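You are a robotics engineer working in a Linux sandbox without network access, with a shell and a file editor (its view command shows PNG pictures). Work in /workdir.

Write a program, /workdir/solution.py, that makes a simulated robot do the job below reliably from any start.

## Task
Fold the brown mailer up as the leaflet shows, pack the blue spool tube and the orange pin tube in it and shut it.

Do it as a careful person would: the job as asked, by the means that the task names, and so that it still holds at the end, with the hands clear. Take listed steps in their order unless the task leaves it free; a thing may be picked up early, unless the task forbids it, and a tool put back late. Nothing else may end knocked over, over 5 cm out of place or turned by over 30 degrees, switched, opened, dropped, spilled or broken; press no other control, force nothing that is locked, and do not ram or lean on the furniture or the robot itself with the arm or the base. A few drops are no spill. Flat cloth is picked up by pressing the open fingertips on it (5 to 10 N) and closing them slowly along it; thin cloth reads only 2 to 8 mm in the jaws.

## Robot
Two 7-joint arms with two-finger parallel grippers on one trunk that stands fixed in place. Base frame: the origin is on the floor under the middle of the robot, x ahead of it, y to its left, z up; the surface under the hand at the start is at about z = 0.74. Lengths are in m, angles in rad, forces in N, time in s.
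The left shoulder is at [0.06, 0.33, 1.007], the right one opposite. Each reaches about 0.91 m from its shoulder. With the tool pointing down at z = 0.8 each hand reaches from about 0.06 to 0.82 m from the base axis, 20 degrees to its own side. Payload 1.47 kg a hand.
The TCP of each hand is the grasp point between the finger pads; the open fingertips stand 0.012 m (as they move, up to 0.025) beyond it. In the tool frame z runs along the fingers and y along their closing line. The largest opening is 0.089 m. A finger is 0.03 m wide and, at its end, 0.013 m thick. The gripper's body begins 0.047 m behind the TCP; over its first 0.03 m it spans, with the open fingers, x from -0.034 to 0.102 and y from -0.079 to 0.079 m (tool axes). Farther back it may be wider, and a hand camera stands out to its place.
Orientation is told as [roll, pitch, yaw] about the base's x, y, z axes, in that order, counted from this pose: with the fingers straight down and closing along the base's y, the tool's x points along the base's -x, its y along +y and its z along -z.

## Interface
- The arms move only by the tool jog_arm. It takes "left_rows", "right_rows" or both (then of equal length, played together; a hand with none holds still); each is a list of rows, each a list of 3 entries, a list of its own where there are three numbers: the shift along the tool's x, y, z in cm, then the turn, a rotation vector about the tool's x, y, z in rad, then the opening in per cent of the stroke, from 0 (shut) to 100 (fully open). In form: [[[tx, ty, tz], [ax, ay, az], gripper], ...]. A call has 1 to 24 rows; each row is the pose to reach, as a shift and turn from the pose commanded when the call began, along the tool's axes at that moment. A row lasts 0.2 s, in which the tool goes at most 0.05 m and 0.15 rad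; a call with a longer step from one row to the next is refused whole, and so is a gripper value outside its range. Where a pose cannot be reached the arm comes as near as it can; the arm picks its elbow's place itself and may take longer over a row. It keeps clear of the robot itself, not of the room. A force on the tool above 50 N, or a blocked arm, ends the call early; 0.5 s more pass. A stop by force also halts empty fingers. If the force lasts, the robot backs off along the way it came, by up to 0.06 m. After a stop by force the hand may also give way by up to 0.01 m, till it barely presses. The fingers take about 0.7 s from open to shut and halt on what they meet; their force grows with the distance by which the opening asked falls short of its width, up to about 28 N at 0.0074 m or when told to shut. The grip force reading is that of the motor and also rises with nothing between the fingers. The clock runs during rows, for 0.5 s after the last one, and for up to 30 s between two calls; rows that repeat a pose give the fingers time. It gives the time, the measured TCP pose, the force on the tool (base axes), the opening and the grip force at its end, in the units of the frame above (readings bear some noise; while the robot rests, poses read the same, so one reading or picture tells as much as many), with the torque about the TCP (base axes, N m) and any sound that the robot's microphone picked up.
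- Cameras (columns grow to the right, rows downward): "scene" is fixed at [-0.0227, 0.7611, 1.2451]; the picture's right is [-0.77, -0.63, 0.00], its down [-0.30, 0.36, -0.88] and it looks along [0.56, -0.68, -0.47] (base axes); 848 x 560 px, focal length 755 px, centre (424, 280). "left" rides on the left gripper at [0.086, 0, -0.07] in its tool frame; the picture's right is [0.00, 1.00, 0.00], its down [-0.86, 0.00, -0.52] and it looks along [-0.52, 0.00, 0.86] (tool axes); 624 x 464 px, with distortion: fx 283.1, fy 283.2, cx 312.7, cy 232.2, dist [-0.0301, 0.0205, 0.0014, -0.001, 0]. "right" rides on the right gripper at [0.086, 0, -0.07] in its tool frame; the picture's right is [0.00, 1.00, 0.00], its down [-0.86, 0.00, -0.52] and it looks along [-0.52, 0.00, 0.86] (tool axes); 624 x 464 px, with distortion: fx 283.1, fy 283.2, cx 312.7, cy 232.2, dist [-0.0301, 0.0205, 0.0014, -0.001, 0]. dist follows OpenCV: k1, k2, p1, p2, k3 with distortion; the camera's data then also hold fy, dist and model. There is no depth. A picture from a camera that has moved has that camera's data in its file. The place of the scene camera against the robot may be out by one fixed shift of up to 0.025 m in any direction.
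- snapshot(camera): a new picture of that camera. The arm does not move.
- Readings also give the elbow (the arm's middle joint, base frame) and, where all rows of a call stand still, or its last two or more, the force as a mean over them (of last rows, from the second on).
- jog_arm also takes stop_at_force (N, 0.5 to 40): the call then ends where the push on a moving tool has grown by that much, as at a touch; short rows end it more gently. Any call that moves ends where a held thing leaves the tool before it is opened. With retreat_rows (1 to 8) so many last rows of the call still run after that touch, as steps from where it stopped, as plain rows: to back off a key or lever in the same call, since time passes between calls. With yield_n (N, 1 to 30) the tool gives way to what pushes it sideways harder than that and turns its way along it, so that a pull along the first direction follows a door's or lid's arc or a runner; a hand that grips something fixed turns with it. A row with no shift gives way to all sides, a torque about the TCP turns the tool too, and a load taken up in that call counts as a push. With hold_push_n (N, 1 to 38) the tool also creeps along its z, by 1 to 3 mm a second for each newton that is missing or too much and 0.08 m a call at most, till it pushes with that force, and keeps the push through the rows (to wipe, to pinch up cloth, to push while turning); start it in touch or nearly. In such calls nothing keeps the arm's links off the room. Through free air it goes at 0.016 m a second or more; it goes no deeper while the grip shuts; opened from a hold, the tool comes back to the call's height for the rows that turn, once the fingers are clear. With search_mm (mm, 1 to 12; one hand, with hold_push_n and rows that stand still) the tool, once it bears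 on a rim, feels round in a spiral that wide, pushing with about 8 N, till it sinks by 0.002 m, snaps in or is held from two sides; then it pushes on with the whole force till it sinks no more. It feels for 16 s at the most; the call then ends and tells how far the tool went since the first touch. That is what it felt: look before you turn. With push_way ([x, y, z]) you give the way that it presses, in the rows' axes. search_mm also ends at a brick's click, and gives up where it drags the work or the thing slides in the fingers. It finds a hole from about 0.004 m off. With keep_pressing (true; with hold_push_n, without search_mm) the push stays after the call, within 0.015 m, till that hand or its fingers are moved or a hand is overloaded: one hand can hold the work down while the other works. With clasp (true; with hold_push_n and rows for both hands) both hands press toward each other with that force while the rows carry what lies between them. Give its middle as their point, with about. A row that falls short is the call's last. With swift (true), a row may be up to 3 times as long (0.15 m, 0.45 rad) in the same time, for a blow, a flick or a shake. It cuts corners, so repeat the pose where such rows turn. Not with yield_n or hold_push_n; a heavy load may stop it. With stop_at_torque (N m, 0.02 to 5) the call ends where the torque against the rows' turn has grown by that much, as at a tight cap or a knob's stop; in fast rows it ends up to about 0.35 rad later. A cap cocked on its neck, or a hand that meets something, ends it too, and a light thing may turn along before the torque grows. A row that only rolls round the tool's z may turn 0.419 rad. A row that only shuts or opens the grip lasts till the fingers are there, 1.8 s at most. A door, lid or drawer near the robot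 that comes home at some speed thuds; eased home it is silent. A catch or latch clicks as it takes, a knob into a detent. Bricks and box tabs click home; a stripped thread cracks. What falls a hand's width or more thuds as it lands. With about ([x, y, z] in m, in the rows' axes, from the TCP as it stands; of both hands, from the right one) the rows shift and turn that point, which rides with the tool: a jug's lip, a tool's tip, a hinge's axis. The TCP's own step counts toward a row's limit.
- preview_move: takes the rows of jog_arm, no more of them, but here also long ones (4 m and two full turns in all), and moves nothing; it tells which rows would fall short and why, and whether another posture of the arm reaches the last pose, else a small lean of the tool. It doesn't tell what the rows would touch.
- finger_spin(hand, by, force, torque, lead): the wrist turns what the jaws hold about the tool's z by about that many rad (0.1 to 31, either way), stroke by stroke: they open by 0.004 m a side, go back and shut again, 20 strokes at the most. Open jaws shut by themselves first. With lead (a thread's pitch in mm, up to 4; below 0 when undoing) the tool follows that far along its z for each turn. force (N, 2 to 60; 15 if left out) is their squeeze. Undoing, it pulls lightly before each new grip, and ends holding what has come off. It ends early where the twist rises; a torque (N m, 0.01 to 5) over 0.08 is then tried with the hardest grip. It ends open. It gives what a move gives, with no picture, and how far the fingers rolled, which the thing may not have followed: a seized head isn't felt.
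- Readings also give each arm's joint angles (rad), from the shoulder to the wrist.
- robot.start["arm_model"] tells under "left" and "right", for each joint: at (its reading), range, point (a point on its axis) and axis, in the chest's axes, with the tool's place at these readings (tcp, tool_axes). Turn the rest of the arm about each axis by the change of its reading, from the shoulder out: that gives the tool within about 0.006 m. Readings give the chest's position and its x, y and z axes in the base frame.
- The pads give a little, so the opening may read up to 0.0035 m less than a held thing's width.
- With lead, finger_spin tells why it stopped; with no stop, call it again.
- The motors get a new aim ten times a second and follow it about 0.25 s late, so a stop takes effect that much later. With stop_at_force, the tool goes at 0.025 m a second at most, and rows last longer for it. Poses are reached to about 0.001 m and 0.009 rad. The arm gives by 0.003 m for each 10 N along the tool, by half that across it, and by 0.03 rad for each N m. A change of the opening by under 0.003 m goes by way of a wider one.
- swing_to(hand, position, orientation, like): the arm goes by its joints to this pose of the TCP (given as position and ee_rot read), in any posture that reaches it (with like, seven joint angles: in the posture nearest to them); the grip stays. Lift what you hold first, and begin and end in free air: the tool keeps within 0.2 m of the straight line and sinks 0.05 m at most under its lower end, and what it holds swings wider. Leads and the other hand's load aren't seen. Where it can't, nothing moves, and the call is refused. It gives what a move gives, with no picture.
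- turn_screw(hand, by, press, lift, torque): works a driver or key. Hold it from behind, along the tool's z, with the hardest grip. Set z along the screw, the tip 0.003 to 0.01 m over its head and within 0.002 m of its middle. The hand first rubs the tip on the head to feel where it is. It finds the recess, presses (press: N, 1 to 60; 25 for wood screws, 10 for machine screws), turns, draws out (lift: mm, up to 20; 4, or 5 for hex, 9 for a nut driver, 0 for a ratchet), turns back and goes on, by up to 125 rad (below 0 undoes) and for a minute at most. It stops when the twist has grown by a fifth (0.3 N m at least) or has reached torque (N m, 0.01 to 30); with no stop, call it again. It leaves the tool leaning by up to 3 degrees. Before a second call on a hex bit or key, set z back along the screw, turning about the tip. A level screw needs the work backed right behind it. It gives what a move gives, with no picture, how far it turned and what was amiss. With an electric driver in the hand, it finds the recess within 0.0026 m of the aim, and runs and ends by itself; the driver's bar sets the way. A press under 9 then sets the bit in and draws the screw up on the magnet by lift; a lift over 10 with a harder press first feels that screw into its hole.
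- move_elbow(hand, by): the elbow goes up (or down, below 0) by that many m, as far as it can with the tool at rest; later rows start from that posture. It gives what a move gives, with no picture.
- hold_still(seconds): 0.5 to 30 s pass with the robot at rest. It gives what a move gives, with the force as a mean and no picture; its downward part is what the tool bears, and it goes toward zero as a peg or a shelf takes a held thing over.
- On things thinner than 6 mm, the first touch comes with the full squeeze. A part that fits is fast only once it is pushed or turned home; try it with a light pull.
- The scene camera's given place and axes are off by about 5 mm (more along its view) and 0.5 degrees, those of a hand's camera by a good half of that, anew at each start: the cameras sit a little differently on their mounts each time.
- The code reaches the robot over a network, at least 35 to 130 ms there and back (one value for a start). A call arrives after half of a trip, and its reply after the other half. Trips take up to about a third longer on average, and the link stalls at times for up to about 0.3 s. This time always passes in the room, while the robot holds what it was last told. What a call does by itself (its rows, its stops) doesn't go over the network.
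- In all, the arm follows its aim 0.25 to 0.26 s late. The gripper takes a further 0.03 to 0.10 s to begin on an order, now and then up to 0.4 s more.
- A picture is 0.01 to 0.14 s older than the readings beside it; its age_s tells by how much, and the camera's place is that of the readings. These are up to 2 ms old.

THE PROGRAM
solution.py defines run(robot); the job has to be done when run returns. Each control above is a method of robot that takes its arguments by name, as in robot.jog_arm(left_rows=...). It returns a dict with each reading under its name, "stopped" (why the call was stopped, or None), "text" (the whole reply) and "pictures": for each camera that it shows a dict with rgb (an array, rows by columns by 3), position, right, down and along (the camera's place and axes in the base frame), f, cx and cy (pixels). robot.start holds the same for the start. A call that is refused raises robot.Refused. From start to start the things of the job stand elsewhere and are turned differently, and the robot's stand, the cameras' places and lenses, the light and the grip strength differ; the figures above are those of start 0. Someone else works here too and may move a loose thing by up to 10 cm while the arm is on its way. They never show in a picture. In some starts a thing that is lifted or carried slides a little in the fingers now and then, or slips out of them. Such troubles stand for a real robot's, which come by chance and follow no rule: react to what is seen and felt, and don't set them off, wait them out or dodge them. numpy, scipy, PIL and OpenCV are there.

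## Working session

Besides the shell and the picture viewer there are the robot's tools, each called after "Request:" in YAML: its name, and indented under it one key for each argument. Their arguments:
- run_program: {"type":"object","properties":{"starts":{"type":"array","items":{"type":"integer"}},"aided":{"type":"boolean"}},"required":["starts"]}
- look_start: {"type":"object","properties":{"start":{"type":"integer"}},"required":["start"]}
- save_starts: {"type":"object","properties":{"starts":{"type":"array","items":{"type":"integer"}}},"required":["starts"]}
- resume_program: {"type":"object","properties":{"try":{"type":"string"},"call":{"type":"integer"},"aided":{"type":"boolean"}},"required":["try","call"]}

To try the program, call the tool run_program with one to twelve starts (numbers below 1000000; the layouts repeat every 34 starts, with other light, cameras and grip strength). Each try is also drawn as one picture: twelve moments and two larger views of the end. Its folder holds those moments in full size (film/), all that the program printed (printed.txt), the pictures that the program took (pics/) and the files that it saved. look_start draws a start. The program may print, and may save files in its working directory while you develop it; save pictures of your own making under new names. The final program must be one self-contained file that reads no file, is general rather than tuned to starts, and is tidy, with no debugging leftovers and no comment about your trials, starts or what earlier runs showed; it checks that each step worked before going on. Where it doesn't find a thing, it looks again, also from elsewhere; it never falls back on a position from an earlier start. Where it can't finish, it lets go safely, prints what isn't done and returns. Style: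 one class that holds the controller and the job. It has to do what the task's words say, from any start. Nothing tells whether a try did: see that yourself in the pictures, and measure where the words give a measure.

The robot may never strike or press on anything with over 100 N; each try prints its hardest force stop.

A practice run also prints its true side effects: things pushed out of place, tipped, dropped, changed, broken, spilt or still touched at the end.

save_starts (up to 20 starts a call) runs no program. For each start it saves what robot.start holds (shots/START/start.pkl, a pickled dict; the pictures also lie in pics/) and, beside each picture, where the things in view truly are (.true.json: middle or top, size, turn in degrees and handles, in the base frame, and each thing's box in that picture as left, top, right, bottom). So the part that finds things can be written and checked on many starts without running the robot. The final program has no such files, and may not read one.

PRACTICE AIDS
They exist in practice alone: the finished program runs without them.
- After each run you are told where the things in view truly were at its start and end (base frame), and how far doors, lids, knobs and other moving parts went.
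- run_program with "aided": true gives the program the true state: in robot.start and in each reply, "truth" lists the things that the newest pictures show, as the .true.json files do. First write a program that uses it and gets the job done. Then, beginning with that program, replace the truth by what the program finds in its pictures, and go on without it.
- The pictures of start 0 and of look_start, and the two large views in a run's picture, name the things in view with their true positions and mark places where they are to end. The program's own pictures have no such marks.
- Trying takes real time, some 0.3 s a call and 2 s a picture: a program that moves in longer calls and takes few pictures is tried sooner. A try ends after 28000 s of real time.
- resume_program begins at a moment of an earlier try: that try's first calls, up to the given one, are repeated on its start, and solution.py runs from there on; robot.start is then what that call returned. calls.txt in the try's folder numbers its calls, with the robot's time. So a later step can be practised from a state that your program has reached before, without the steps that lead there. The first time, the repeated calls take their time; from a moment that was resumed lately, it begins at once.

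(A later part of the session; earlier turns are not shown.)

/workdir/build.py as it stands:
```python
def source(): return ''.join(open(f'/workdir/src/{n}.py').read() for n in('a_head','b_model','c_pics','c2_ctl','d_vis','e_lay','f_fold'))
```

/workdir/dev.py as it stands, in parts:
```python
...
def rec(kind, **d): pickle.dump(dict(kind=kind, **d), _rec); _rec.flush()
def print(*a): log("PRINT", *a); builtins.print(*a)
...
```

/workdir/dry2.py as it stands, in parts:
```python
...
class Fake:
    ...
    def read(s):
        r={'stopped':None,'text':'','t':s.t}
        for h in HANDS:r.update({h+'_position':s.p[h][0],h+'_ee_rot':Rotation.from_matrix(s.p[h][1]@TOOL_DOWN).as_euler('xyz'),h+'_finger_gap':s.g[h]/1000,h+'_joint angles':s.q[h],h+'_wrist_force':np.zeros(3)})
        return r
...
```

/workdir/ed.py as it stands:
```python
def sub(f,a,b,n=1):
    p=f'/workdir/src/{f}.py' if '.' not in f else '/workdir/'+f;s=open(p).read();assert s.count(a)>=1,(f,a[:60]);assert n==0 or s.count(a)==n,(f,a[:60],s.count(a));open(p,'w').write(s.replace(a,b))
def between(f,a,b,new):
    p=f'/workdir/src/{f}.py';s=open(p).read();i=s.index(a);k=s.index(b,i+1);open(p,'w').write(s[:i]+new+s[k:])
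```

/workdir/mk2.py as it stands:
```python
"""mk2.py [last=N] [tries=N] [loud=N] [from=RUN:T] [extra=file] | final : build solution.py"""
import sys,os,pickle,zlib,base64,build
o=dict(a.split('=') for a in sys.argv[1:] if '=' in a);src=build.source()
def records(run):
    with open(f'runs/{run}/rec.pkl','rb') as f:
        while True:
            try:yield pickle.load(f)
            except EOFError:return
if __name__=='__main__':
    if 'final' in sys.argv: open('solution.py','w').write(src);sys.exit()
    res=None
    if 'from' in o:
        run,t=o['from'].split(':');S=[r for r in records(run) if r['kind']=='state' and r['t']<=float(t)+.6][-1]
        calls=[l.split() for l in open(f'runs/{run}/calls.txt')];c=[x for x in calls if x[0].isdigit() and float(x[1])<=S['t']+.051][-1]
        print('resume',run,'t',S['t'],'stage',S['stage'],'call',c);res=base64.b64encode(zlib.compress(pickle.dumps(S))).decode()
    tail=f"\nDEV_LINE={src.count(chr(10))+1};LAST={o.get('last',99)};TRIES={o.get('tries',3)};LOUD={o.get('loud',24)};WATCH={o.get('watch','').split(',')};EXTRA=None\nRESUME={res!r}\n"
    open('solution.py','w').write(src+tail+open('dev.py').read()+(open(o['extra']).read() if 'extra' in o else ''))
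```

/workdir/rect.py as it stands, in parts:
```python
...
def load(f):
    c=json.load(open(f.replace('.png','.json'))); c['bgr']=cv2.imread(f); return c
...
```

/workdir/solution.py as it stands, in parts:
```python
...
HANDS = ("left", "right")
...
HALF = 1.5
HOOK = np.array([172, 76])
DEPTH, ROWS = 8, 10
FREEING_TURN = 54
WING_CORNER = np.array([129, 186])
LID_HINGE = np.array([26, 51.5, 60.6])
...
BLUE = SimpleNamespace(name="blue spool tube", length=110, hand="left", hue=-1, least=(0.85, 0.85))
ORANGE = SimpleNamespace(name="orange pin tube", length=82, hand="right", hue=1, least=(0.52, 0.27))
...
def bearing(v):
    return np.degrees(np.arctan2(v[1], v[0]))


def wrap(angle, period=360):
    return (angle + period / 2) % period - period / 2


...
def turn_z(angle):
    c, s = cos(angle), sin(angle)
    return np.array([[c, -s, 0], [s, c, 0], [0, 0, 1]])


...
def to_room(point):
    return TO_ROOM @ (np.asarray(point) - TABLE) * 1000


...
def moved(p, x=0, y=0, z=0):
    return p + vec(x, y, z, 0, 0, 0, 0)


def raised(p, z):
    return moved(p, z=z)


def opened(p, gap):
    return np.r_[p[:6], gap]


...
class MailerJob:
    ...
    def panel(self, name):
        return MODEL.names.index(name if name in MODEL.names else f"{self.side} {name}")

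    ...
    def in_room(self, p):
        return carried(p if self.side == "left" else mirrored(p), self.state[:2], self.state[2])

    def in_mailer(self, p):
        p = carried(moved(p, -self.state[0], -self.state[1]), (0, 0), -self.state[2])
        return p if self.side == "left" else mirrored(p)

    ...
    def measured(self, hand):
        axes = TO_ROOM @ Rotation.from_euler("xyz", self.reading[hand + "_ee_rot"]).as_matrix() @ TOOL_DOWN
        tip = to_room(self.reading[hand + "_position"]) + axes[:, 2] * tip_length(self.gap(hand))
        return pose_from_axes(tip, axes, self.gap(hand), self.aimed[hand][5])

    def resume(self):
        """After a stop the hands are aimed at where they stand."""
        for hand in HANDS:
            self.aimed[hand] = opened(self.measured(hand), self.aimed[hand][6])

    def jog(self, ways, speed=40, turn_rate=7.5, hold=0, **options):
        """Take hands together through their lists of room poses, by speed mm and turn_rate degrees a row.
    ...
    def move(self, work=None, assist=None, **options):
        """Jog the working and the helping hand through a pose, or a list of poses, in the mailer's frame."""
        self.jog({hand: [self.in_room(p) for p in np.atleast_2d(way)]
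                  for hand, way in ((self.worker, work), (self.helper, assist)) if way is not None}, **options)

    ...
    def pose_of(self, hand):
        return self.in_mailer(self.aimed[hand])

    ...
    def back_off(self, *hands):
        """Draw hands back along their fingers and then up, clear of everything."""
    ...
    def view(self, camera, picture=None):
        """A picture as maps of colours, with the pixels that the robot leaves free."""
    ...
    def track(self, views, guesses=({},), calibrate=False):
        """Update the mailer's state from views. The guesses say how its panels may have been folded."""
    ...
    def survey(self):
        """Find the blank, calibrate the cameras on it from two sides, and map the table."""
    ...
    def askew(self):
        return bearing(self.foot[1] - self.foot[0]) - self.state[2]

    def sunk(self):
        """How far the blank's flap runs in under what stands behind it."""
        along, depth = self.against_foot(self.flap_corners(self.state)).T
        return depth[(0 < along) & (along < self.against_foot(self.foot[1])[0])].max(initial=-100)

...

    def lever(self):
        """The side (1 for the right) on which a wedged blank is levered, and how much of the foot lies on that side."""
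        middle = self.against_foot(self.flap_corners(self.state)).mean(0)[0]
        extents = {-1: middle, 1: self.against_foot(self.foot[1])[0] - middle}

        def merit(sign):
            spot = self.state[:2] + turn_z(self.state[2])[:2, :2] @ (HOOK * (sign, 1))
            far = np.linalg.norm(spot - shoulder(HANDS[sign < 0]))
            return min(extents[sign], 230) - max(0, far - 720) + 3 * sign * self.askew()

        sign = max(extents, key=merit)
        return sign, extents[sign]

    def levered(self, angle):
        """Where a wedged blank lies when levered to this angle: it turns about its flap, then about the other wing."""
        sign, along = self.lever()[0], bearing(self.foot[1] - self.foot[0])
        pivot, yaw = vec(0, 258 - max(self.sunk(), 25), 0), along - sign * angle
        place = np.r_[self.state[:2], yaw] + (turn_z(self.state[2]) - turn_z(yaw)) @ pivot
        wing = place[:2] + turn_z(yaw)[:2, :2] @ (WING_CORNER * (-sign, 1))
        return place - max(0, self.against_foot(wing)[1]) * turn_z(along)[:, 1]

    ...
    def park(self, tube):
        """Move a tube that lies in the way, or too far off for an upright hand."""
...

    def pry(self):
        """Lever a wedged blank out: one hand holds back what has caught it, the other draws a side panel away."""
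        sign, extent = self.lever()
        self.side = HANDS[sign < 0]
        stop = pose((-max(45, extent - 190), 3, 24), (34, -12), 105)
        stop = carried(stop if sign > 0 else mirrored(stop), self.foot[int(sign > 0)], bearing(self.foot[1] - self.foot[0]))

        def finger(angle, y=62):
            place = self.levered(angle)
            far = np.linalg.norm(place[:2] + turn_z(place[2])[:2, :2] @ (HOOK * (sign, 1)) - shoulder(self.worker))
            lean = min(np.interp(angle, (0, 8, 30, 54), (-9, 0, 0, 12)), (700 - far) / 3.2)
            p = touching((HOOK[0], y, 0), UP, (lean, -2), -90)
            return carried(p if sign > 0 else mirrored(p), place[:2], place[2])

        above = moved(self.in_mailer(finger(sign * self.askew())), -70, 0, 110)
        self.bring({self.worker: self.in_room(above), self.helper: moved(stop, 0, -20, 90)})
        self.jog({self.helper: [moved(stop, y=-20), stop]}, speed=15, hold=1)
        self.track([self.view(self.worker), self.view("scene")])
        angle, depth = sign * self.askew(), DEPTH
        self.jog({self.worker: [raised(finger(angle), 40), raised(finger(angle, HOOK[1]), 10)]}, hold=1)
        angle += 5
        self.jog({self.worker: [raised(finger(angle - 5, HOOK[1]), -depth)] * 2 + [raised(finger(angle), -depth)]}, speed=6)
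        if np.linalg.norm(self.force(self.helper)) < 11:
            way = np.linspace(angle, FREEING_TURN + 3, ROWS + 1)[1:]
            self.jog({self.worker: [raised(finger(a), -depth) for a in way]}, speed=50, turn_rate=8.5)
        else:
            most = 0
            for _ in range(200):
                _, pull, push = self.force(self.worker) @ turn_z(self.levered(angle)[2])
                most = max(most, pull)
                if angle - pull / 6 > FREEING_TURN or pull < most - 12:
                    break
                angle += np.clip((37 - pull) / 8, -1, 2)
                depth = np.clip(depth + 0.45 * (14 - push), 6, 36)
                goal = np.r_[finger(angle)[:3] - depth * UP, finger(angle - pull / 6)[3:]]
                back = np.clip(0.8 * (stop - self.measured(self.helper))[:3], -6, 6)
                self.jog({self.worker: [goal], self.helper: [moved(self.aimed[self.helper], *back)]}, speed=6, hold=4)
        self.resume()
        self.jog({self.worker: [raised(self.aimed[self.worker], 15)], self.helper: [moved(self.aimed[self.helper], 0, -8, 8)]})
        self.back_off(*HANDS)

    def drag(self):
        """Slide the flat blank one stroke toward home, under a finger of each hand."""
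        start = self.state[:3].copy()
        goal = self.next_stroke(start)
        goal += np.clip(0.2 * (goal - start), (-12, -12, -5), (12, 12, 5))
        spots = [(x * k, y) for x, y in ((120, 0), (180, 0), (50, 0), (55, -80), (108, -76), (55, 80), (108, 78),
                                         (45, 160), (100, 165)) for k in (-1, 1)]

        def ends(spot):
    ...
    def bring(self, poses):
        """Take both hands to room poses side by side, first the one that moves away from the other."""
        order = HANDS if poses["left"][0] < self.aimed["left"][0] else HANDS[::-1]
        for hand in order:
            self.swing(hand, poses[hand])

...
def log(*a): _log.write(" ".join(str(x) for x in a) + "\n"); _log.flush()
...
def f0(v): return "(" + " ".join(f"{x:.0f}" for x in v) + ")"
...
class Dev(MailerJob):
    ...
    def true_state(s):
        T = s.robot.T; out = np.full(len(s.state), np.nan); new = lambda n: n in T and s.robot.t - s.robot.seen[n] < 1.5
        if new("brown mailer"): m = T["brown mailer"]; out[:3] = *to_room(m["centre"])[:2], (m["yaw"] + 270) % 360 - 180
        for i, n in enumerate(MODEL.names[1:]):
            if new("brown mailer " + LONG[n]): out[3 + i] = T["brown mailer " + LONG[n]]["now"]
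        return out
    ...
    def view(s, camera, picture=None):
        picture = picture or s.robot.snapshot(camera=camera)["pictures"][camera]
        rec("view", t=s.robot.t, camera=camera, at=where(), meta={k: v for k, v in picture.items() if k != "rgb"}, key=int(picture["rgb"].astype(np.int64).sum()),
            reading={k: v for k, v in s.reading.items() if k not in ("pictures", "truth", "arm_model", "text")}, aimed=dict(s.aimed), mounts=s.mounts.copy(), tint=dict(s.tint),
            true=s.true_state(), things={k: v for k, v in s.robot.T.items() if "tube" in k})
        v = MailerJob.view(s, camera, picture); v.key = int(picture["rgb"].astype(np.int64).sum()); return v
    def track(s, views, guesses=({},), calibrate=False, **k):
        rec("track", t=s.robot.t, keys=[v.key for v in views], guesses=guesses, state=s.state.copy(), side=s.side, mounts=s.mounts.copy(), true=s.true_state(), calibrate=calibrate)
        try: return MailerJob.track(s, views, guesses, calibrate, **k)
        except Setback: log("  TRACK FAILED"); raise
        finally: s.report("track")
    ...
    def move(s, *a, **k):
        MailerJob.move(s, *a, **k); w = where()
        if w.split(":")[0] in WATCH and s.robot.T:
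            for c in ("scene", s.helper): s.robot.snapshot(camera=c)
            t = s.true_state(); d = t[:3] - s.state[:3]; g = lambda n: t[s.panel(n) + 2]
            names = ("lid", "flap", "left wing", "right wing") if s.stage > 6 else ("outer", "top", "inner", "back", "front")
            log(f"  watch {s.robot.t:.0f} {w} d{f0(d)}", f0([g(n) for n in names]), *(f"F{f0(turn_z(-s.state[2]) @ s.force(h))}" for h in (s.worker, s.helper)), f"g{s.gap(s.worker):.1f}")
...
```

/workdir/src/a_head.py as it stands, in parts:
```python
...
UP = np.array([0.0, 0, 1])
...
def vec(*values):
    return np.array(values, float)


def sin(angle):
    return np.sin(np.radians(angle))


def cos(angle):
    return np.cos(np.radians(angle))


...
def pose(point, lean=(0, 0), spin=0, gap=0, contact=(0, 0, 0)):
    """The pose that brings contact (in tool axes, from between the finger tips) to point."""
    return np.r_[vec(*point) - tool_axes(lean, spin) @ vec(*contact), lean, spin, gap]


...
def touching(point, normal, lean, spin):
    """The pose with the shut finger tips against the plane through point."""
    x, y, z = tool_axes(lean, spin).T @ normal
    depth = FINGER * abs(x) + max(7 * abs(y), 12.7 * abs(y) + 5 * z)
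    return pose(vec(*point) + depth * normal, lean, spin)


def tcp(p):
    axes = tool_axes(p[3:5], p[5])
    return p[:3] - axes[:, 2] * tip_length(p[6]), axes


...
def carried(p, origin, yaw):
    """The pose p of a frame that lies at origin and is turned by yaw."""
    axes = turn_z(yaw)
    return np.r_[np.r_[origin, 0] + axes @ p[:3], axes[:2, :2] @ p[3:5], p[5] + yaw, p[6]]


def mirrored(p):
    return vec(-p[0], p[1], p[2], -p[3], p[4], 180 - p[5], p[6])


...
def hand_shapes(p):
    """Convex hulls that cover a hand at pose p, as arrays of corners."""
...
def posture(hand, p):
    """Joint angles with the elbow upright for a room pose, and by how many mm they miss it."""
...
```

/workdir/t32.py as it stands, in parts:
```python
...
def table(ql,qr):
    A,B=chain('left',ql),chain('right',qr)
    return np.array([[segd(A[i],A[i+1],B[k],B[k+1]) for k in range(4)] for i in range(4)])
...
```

View /workdir/view/m.png

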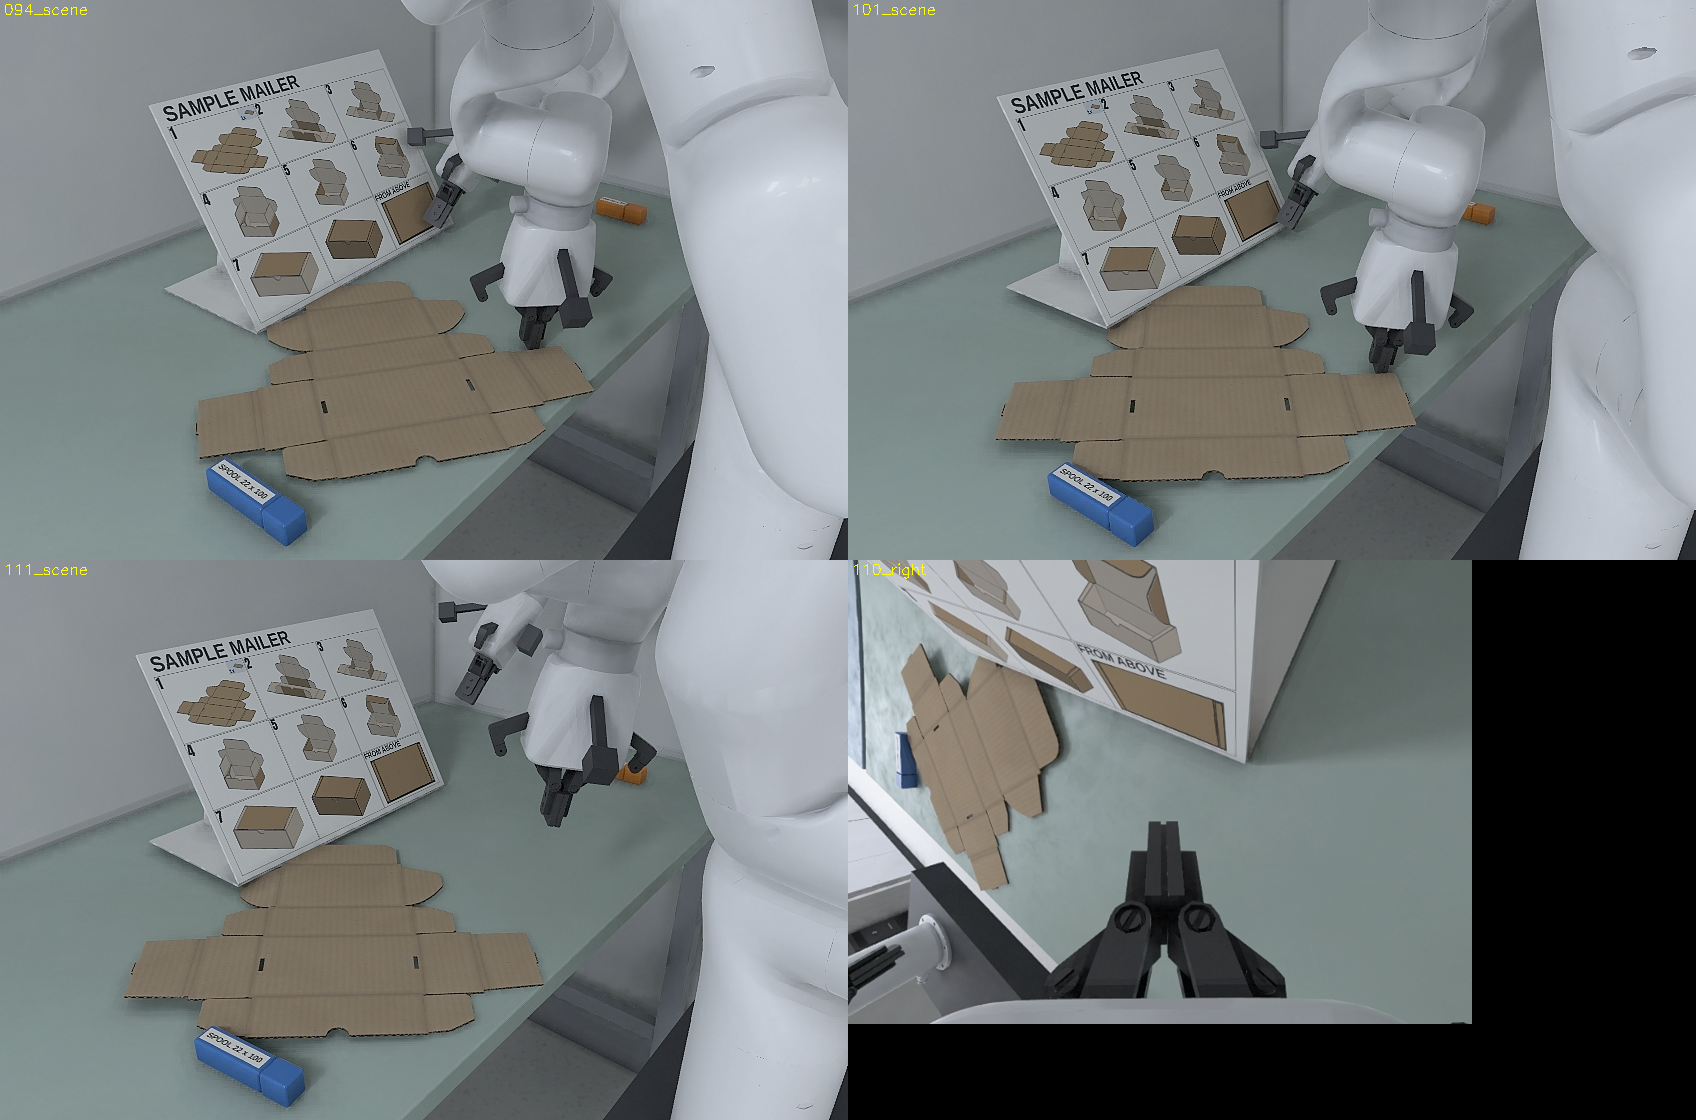

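```bash
cd /workdir; cat t30.py; echo ----; cat t32.py; echo ----; cat t33.py; echo ----; cat x7.py; echo; for r in 063_start0 063_start14 063_start22; do python3 - <<EOF
import pickle
f=open('runs/$r/rec.pkl','rb')
import json,glob
EOF
done; python3 - <<'EOF'
import json,glob
for s in (0,14,22,29):
    for f in glob.glob(f'/workdir/shots/{s}/pics/*scene*.true.json'):
        T=json.load(open(f)); T=T if isinstance(T,list) else T.get('things',T)
        for t in T:
            if t['name'] in('leaflet','brown mailer','blue spool tube','orange pin tube'): print(s,t['name'],[round(v*1000) for v in (-t['centre'][1],t['centre'][0],t['centre'][2]-.74)],t['yaw']+90,t.get('size'))
EOF
```

```text
import build,geo
exec(build.source())
from t32 import table
n=vec(0,cos(35),-sin(35))
res=[]
for hl in (-4,-9):
 for lx in (24,30,36):
  for ly in (-12,-15,-18):
    for spin in (90,105,120):
        p=pose((160,210+3,24),(lx,ly),spin)
        b=[((s-(0,210,0))@n).max() for s in hand_shapes(p)]
        board=max(b[3],b[6])-max(b[:3]+[b[5],b[8]])
        f=touching((166,76,0),UP,(hl,-3),-90)
        hh=geo.hh((*tcp(f),0),(*tcp(p),0))[0]
        if min(board,hh)<5: continue
        arm=[];q7=[]
        for st in ((-92,465,-3),(-104,492,-10),(-123,483,-14)):
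            ql=posture('left',carried(f,st[:2],st[2]))[0];qr=posture('right',carried(p,st[:2],st[2]))[0]
            arm.append(round(table(ql,qr)[:3,:3].min()));q7.append(round(ql[6],2))
        res.append((hl,lx,ly,spin,round(board),round(hh),arm,float(min(q7))))
for r in res: print(r)
----
import sys,build,glob
exec(build.source())
from mk2 import records
np.set_printoptions(precision=0,suppress=True,linewidth=200)
def segd(a,b,c,d):
    u=np.linspace(0,1,30)[:,None];return 1000*np.linalg.norm((a+(b-a)*u)[:,None]-(c+(d-c)*u)[None],axis=2).min()
def chain(h,q):
    tip,tool,P,_=forward(h,q); return [P[3],P[4],P[6],tip-0.15*tool[:,2],tip-0.05*tool[:,2]]
def table(ql,qr):
    A,B=chain('left',ql),chain('right',qr)
    return np.array([[segd(A[i],A[i+1],B[k],B[k+1]) for k in range(4)] for i in range(4)])
if __name__=='__main__':
  for run in sys.argv[1:]:
    best=None
    for r in records(run):
        if r['kind']!='call' or 'left_joint angles' not in r['r']: continue
        T=table(r['r']['left_joint angles'],r['r']['right_joint angles'])
        if 'meet the other' in r['r']['text']: print(run,'MEET',r['r']['t'],T.ravel())
        elif best is None or T[:3,:3].min()<best[:3,:3].min(): best=T
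    print(run,'best ok',best.ravel())
----
import sys,build
exec(build.source())
from mk2 import records
from t32 import table
np.set_printoptions(precision=2,suppress=True,linewidth=200)
for run,t in (('062_start0',111),('062_start14',60),('062_start22',136),('062_start22',56)):
    d=[r for r in records(run) if r['kind']=='state' and r['d'].get('foot') is not None and r['t']<t+1][-1]['d']
    j=MailerJob.__new__(MailerJob); j.__dict__.update(d); print(run,j.state[:3],j.sunk(),j.askew(),j.lever())
    for lean in (0,8):
      out=[]
      for a in (0,10,20,30,40,50,58):
        pl=j.levered(a); f=carried(touching((170,62,0),UP,(lean,-2),-90),pl[:2],pl[2]); q,e=posture('left',f); out.append('%.2f/%.0f'%(q[6],e))
      print('  ',lean,*out)
----

def _leaf(s, tag=""):
    L = s.robot.T.get("leaflet"); t = s.true_state()
    if not L: return log("     no leaflet")
    c = to_room(L["centre"]); a = L["yaw"] + 90
    foot = c[:2] + turn_z(a)[:2, :2] @ (0, -96.5); rel = turn_z(-t[2])[:2, :2] @ (foot - t[:2]); y = rel[1] - rel[0] * np.tan(np.radians(a - t[2]))
    log(f"   t{s.robot.t:.0f} {tag} B", f0(t[:3]), "L", f0(np.r_[c[:2], a]), "foot %.0f rel %.0f" % (y, a - t[2]), "old" * (s.robot.t - s.robot.seen["leaflet"] > .1),
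        *(f"{h[0]}F{f0(s.force(h) @ turn_z(t[2]))} {f0((s.measured(h)[:3] - np.r_[t[:2], 0]) @ turn_z(t[2]))}" for h in (s.worker, s.helper)))
_jog = Dev.jog
def _j(s, ways, *a, **k):
    f = sys._getframe(1)
    try: _jog(s, ways, *a, **k)
    finally:
        if f.f_code.co_name == "pry" and "push" in f.f_locals and s.robot.t > getattr(s, "tl", 0) + (2.5 if f.f_locals.get("step", 9) > .7 else 9):
            s.tl = s.robot.t; s.robot.snapshot(camera="scene"); _leaf(s, "a%.0f d%.0f" % (f.f_locals["angle"], f.f_locals["depth"]))
Dev.jog = _j
_pry = Dev.pry
def _p(s):
    s.n = getattr(s, "n", 0) + 1
    if s.n > 2: raise Unfinished("enough")
    log("PRY", s.lever(), f0(s.foot.ravel()), "sunk %.0f" % s.sunk()); _leaf(s); _pry(s)
Dev.pry = _p

0 brown mailer [-126, 440, 2] -12.0 [0.176, 0.103, 0.003]
0 blue spool tube [-394, 382, 13] 224.0 [0.11, 0.026, 0.026]
0 orange pin tube [125, 481, 13] 267.0 [0.082, 0.026, 0.026]
14 brown mailer [27, 492, 2] 2.0 [0.176, 0.103, 0.003]
14 blue spool tube [-264, 482, 13] 156.0 [0.11, 0.026, 0.026]
14 orange pin tube [441, 416, 13] 207.0 [0.082, 0.026, 0.026]
22 brown mailer [-183, 474, 2] -29.0 [0.176, 0.103, 0.003]
22 blue spool tube [-409, 413, 13] 31.0 [0.11, 0.026, 0.026]
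22 orange pin tube [335, 483, 13] 70.0 [0.082, 0.026, 0.026]
22 leaflet [-45, 782, 133] -11.0 [0.42, 0.193, 0.265]
29 brown mailer [-236, 626, 2] -12.0 [0.176, 0.103, 0.003]
29 blue spool tube [-398, 531, 13] -7.0 [0.11, 0.026, 0.026]
29 orange pin tube [179, 650, 13] 36.0 [0.082, 0.026, 0.026]
```

```bash
cd /workdir; cat > t34.py <<'EOF'
import build,geo
exec(build.source())
from t32 import table
n=vec(0,cos(35),-sin(35))
# cases: blank state, foot angle, foot y in mailer at x=0, sign
def rel_case(B,rel,foot,sign): return B,rel,foot,sign
cases=[((-92,465,-3),0,213,-1),((60,450,32),35,272,-1),((-112,490,-10),-3,213,-1),((40,460,27),35,272,-1),((36,497,3),0,237,1),((-50,490,-17),20,255,1),((-250,442,-34),35,272,1)]
for hl in (0,):
 for lx,ly in ((-34,-12),(-28,-18),(-22,-22),(-30,-24),(-20,-30)):
    for spin in (60,90,120,150,180):
        out=[]
        for B,rel,foot,sign in cases:
            # work in the frame with the hook on the right
            t=(foot+150*np.tan(np.radians(rel))-52)/(1+.466*np.tan(np.radians(rel)));P=vec(150-.466*t,52+t)
            p0=pose((0,3,24),(lx,ly),spin)
            b=[((s)@n).max() for s in hand_shapes(p0)]; board=max(b[3],b[6])-max(b[:3]+[b[5],b[8]])
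            p=carried(p0,P,rel); f=touching((150,52,0),UP,(0,-2),270); f[1]=66
            hh=geo.hh((*tcp(f),0),(*tcp(p),0))[0]
            if sign<0: p,f=mirrored(p),mirrored(f)
            p,f=carried(p,B[:2],B[2]),carried(f,B[:2],B[2])
            hk,ps=('right','left') if sign>0 else ('left','right')
            qf,ef=posture(hk,f);qp,ep=posture(ps,p)
            A=table(*((qp,qf) if sign>0 else (qf,qp)))[:3,:3].min()
            out.append('%d/%d/e%d,%d/%.1f,%.1f'%(hh,A,ef,ep,qf[6],qp[3]))
        print(lx,ly,spin,'b%d'%board,*out)
EOF
python3 t34.py
```

```text
-34 -12 60 b-2 37/209/e0,0/-3.0,1.2 89/176/e0,0/-2.0,1.3 36/211/e15,0/-3.1,1.1 89/182/e0,0/-2.1,1.2 55/230/e0,0/-2.9,1.1 80/207/e0,0/-2.3,1.1 89/171/e0,0/-1.6,1.7
-34 -12 90 b-3 51/209/e0,0/-3.0,1.2 112/176/e0,0/-2.0,1.3 49/211/e15,0/-3.1,1.1 112/182/e0,0/-2.1,1.2 71/230/e0,0/-2.9,1.1 89/207/e0,0/-2.3,1.1 112/171/e0,0/-1.6,1.7
-34 -12 120 b-11 60/209/e0,0/-3.0,1.2 92/176/e0,0/-2.0,1.3 59/211/e15,0/-3.1,1.1 92/182/e0,0/-2.1,1.2 85/230/e0,0/-2.9,1.1 98/207/e0,0/-2.3,1.1 92/171/e0,0/-1.6,1.7
-34 -12 150 b-1 61/209/e0,0/-3.0,1.2 89/176/e0,0/-2.0,1.3 59/211/e15,0/-3.1,1.1 89/182/e0,0/-2.1,1.2 76/230/e0,0/-2.9,1.1 81/207/e0,0/-2.3,1.1 89/171/e0,0/-1.6,1.7
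-34 -12 180 b-4 41/209/e0,0/-3.0,1.2 72/176/e0,0/-2.0,1.3 39/211/e15,0/-3.1,1.1 72/182/e0,0/-2.1,1.2 65/230/e0,0/-2.9,1.1 76/207/e0,0/-2.3,1.1 72/171/e0,0/-1.6,1.7
-28 -18 60 b9 25/187/e0,0/-3.0,1.3 80/151/e0,0/-2.0,1.4 25/187/e15,0/-3.1,1.1 80/162/e0,0/-2.1,1.2 41/206/e0,0/-2.9,1.2 71/179/e0,0/-2.3,1.2 80/142/e0,0/-1.6,1.8
-28 -18 90 b13 43/187/e0,0/-3.0,1.3 94/151/e0,0/-2.0,1.4 41/187/e15,0/-3.1,1.1 94/162/e0,0/-2.1,1.2 60/206/e0,0/-2.9,1.2 74/179/e0,0/-2.3,1.2 94/142/e0,0/-1.6,1.8
-28 -18 120 b6 49/187/e0,0/-3.0,1.3 82/151/e0,0/-2.0,1.4 48/187/e15,0/-3.1,1.1 82/162/e0,0/-2.1,1.2 75/206/e0,0/-2.9,1.2 83/179/e0,0/-2.3,1.2 82/142/e0,0/-1.6,1.8
-28 -18 150 b15 48/187/e0,0/-3.0,1.3 78/151/e0,0/-2.0,1.4 47/187/e15,0/-3.1,1.1 78/162/e0,0/-2.1,1.2 64/206/e0,0/-2.9,1.2 73/179/e0,0/-2.3,1.2 78/142/e0,0/-1.6,1.8
-28 -18 180 b8 33/187/e0,0/-3.0,1.3 78/151/e0,0/-2.0,1.4 31/187/e15,0/-3.1,1.1 78/162/e0,0/-2.1,1.2 57/206/e0,0/-2.9,1.2 66/179/e0,0/-2.3,1.2 78/142/e0,0/-1.6,1.8
-22 -22 60 b20 17/166/e0,0/-3.0,1.3 72/146/e0,0/-2.0,1.4 16/167/e15,0/-3.1,1.1 72/157/e0,0/-2.1,1.2 35/188/e0,0/-2.9,1.2 64/165/e0,0/-2.3,1.3 72/117/e0,0/-1.6,1.8
-22 -22 90 b25 36/166/e0,0/-3.0,1.3 76/146/e0,0/-2.0,1.4 34/167/e15,0/-3.1,1.1 76/157/e0,0/-2.1,1.2 51/188/e0,0/-2.9,1.2 62/165/e0,0/-2.3,1.3 76/117/e0,0/-1.6,1.8
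-22 -22 120 b20 39/166/e0,0/-3.0,1.3 67/146/e0,0/-2.0,1.4 38/167/e15,0/-3.1,1.1 67/157/e0,0/-2.1,1.2 60/188/e0,0/-2.9,1.2 70/165/e0,0/-2.3,1.3 67/117/e0,0/-1.6,1.8
-22 -22 150 b28 37/166/e0,0/-3.0,1.3 76/146/e0,0/-2.0,1.4 36/167/e15,0/-3.1,1.1 76/157/e0,0/-2.1,1.2 58/188/e0,0/-2.9,1.2 62/165/e0,0/-2.3,1.3 76/117/e0,0/-1.6,1.8
-22 -22 180 b16 29/166/e0,0/-3.0,1.3 76/146/e0,0/-2.0,1.4 26/167/e15,0/-3.1,1.1 76/157/e0,0/-2.1,1.2 52/188/e0,0/-2.9,1.2 61/165/e0,0/-2.3,1.3 76/117/e0,0/-1.6,1.8
-30 -24 60 b13 25/182/e0,0/-3.0,1.4 70/134/e0,0/-2.0,1.5 25/184/e15,0/-3.1,1.3 70/152/e0,0/-2.1,1.4 39/198/e0,0/-2.9,1.3 66/159/e0,0/-2.3,1.3 70/129/e0,0/-1.6,1.8
-30 -24 90 b24 38/182/e0,0/-3.0,1.4 74/134/e0,0/-2.0,1.5 36/184/e15,0/-3.1,1.3 74/152/e0,0/-2.1,1.4 58/198/e0,0/-2.9,1.3 70/159/e0,0/-2.3,1.3 74/129/e0,0/-1.6,1.8
-30 -24 120 b15 41/182/e0,0/-3.0,1.4 70/134/e0,0/-2.0,1.5 38/184/e15,0/-3.1,1.3 70/152/e0,0/-2.1,1.4 66/198/e0,0/-2.9,1.3 74/159/e0,0/-2.3,1.3 70/129/e0,0/-1.6,1.8
-30 -24 150 b20 41/182/e0,0/-3.0,1.4 74/134/e0,0/-2.0,1.5 39/184/e15,0/-3.1,1.3 74/152/e0,0/-2.1,1.4 61/198/e0,0/-2.9,1.3 65/159/e0,0/-2.3,1.3 74/129/e0,0/-1.6,1.8
-30 -24 180 b17 30/182/e0,0/-3.0,1.4 82/134/e0,0/-2.0,1.5 35/184/e15,0/-3.1,1.3 82/152/e0,0/-2.1,1.4 51/198/e0,0/-2.9,1.3 62/159/e0,0/-2.3,1.3 82/129/e0,0/-1.6,1.8
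-20 -30 60 b30 9/149/e0,0/-3.0,1.3 44/149/e0,0/-2.0,1.4 9/151/e15,0/-3.1,1.2 44/153/e0,0/-2.1,1.3 26/171/e0,0/-2.9,1.3 53/156/e0,0/-2.3,1.4 44/108/e0,0/-1.6,2.0
-20 -30 90 b41 27/149/e0,0/-3.0,1.3 44/149/e0,0/-2.0,1.4 24/151/e15,0/-3.1,1.2 44/153/e0,0/-2.1,1.3 45/171/e0,0/-2.9,1.3 54/156/e0,0/-2.3,1.4 44/108/e0,0/-1.6,2.0
-20 -30 120 b37 26/149/e0,0/-3.0,1.3 44/149/e0,0/-2.0,1.4 24/151/e15,0/-3.1,1.2 44/153/e0,0/-2.1,1.3 44/171/e0,0/-2.9,1.3 52/156/e0,0/-2.3,1.4 44/108/e0,0/-1.6,2.0
-20 -30 150 b42 27/149/e0,0/-3.0,1.3 44/149/e0,0/-2.0,1.4 27/151/e15,0/-3.1,1.2 44/153/e0,0/-2.1,1.3 45/171/e0,0/-2.9,1.3 48/156/e0,0/-2.3,1.4 44/108/e0,0/-1.6,2.0
-20 -30 180 b31 21/149/e0,0/-3.0,1.3 44/148/e0,0/-2.0,1.4 24/151/e15,0/-3.1,1.2 44/153/e0,0/-2.1,1.3 44/171/e0,0/-2.9,1.3 57/156/e0,0/-2.3,1.4 44/108/e0,0/-1.6,2.0
```

```bash
cd /workdir; sed -i 's/(0,-2),270)/(0,-2),90)/; s/for lx,ly in .*/for lx,ly in ((-28,-18),(-32,-18),(-36,-18)):/; s/for spin in .*/for spin in (60,90,150):/' t34.py; python3 t34.py
```

```text
-28 -18 60 b9 30/187/e0,0/0.1,1.3 67/151/e0,0/1.2,1.4 31/187/e0,0/-0.0,1.1 67/162/e0,0/1.0,1.2 41/206/e0,0/0.2,1.2 42/179/e0,0/0.8,1.2 67/142/e0,0/1.5,1.8
-28 -18 90 b13 26/187/e0,0/0.1,1.3 71/151/e0,0/1.2,1.4 25/187/e0,0/-0.0,1.1 71/162/e0,0/1.0,1.2 37/206/e0,0/0.2,1.2 58/179/e0,0/0.8,1.2 71/142/e0,0/1.5,1.8
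-28 -18 150 b15 50/187/e0,0/0.1,1.3 64/151/e0,0/1.2,1.4 48/187/e0,0/-0.0,1.1 64/162/e0,0/1.0,1.2 65/206/e0,0/0.2,1.2 69/179/e0,0/0.8,1.2 64/142/e0,0/1.5,1.8
-32 -18 60 b5 36/195/e0,0/0.1,1.3 64/150/e0,0/1.2,1.4 37/197/e0,0/-0.0,1.2 64/159/e0,0/1.0,1.3 47/213/e0,0/0.2,1.2 49/182/e0,0/0.8,1.2 64/149/e0,0/1.5,1.8
-32 -18 90 b10 33/195/e0,0/0.1,1.3 71/150/e0,0/1.2,1.4 32/197/e0,0/-0.0,1.2 71/159/e0,0/1.0,1.3 44/213/e0,0/0.2,1.2 61/182/e0,0/0.8,1.2 71/149/e0,0/1.5,1.8
-32 -18 150 b9 52/195/e0,0/0.1,1.3 70/150/e0,0/1.2,1.4 51/197/e0,0/-0.0,1.2 70/159/e0,0/1.0,1.3 71/213/e0,0/0.2,1.2 75/182/e0,0/0.8,1.2 70/149/e0,0/1.5,1.8
-36 -18 60 b0 42/202/e0,0/0.1,1.3 67/152/e0,0/1.2,1.4 40/206/e0,0/-0.0,1.2 67/157/e0,0/1.0,1.3 54/220/e0,0/0.2,1.2 56/186/e0,0/0.8,1.2 67/157/e0,0/1.5,1.8
-36 -18 90 b7 39/202/e0,0/0.1,1.3 72/152/e0,0/1.2,1.4 39/206/e0,0/-0.0,1.2 72/157/e0,0/1.0,1.3 51/220/e0,0/0.2,1.2 65/186/e0,0/0.8,1.2 72/157/e0,0/1.5,1.8
-36 -18 150 b3 52/202/e0,0/0.1,1.3 75/152/e0,0/1.2,1.4 53/206/e0,0/-0.0,1.2 75/157/e0,0/1.0,1.3 74/220/e0,0/0.2,1.2 81/186/e0,0/0.8,1.2 75/157/e0,0/1.5,1.8
```

```bash
cd /workdir; cp -r src src_063
cat > /tmp/e.py <<'EOF'
from ed import *
sub('a_head','HOOK = np.array([172, 76])\nDEPTH, ROWS = 8, 10\nFREEING_TURN = 54\n','FREEING_TURN = 45\n')
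between('e_lay','    def lever(self):','    def levered(self, angle):','''    def lever(self):
        """The side (1 for the right) by which a wedged blank is drawn out."""
        return 1 if self.askew() + (self.state[0] - self.home[0]) / 10 > 0 else -1

''')
sub('e_lay','sign, along = self.lever()[0], bearing','sign, along = self.lever(), bearing')
between('e_lay','    def pry(self):','    def drag(self):','''    def pry(self):
        """Free a wedged blank: one hand holds back what has caught it, the other hooks behind a side panel."""
        self.side = HANDS[self.lever() > 0]
        hook = touching((-168, 64, 0), UP, (0, -2), 90)
        a, b = (self.in_mailer(pose((*end, 0)))[:2] for end in self.foot)
        share = np.linalg.solve(np.c_[b - a, (sin(27), cos(27))], hook[:2] - a)[0]
        stop = carried(pose((0, 3, 24), (32, -18), 90), a + np.clip(share, 0.1, 0.9) * (b - a), wrap(bearing(b - a), 180))
        self.bring({self.worker: self.in_room(moved(hook, -30, 0, 110)), self.helper: self.in_room(moved(stop, 0, -20, 90))})
        self.move(assist=[moved(stop, y=-20), stop], speed=15, hold=1)
        self.track([self.view(self.worker), self.view("scene")])
        self.move([raised(hook, 40), moved(hook, 0, 12, 10)], hold=1)
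        self.move([moved(hook, 0, 12, -8)] * 2 + [raised(hook, -8)], speed=6)
        if self.sunk() > 32:
            way = map(self.levered, np.linspace(self.lever() * self.askew(), FREEING_TURN, 10)[1:])
            finger = raised(hook if self.side == "left" else mirrored(hook), -8)
            self.jog({self.worker: [carried(finger, place[:2], place[2]) for place in way]}, speed=50, turn_rate=8.5)
        else:
            self.draw_out()
        self.resume()
        self.jog({self.worker: [raised(self.aimed[self.worker], 15)], self.helper: [moved(self.aimed[self.helper], 0, -8, 8)]})
        self.back_off(*HANDS)

    def draw_out(self):
        """Pull the hands steadily apart, until the blank has crept out or the finger has slipped off it."""
        def span():
            return (self.measured(self.helper) - self.measured(self.worker))[:2]

        most, enough = 0, np.linalg.norm(span()) + 35 + 2.5 * self.sunk()
        for index in range(300):
            way, force = span() / np.linalg.norm(span()), self.force(self.worker)
            pull = force[:2] @ way
            most = max(most, pull)
            if pull < most - 12 or np.linalg.norm(span()) > enough:
                return
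            if index % 8 == 7:
                self.track([self.view(self.worker), self.view("scene")])
            goal = moved(self.aimed[self.worker], *np.clip(0.8 * (pull - 35), -6, 2) * way, np.clip(0.45 * (force[2] - 14), -3, 3))
            goal[5] = 90 + self.state[2]
            level = raised(self.aimed[self.helper], np.clip(20 - 0.8 * self.measured(self.helper)[2], -4, 4))
            self.jog({self.worker: [goal], self.helper: [level]}, speed=6, hold=4)

''')
EOF
PYTHONPATH=. python3 /tmp/e.py
cat > x8.py <<'EOF'

def _leaf(s, tag=""):
    L = s.robot.T.get("leaflet"); t = s.true_state()
    if not L: return log("     no leaflet")
    c = to_room(L["centre"]); a = L["yaw"] + 90
    foot = c[:2] + turn_z(a)[:2, :2] @ (0, -96.5); D = lambda p: (turn_z(-a)[:2, :2] @ (t[:2] + turn_z(t[2])[:2, :2] @ p - foot))[1]
    log(f"   t{s.robot.t:.0f} {tag} B", f0(t[:3]), "L", f0(np.r_[c[:2], a]), "rel %.0f fl %.0f %.0f wg %.0f" % (a - t[2], D((-55, 262)), D((55, 262)), max(D((-129, 186)), D((129, 186)))), "old" * (s.robot.t - s.robot.seen["leaflet"] > .1),
        *(f"{h[0]}F{f0(s.force(h) @ turn_z(t[2]))} {f0((s.measured(h)[:3] - np.r_[t[:2], 0]) @ turn_z(t[2]))}" for h in (s.worker, s.helper)))
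_jog = Dev.jog
def _j(s, ways, *a, **k):
    f = sys._getframe(1)
    try: _jog(s, ways, *a, **k)
    finally:
        L = f.f_locals
        if (f.f_code.co_name == "pry" and "way" in L and s.robot.t > getattr(s, "tl", 0) + 9) or (f.f_code.co_name == "draw_out" and (L["index"] % 16 == 7 or np.linalg.norm(s.force(s.worker)[:2]) < L["most"] - 8)):
            s.tl = s.robot.t; s.robot.snapshot(camera="scene"); _leaf(s)
Dev.jog = _j
_rep = Dev.report
def _r(s, tag):
    if sys._getframe(2).f_code.co_name != "draw_out": _rep(s, tag)
Dev.report = _r
def EXTRA(s):
    s.move(*(opened(s.pose_of(h), 0) for h in (s.worker, s.helper)))
    s.survey(); _leaf(s, "start")
    for tube in (BLUE, ORANGE): s.park(tube)
    s.survey()
    for _ in range(4):
        log("PRY", s.lever(), "sunk %.0f" % s.sunk())
        try: s.pry()
        except Setback as e: log("  SETBACK", str(e)[:60]); s.back_off(*HANDS)
        s.survey(); _leaf(s, "after")
        if s.sunk() < 0: log("FREE"); break
EOF
python3 mk2.py last=1 extra=x8.py loud=46 && python3 -c "import ast;ast.parse(open('solution.py').read())"; grep -n "HOOK\|DEPTH\|ROWS" src/*.py; grep -n "def run" -A28 src/f_fold.py | head -80
```

```text
436:    def run(self):
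437-        stages = self.stages()
438-        for index, (_, stage) in enumerate(stages):
439-            try:
440-                stage()
441-            except (Unfinished, Setback, self.robot.Refused) as trouble:
442-                self.back_off(*HANDS)
443-                print(f"Stopped: {trouble}. Not done: {', '.join(name for name, _ in stages[index:])}.")
444-                return
445-        print("The mailer is folded, packed and shut.")
446-
447-
448:def run(robot):
449-    MailerJob(robot).run()
```

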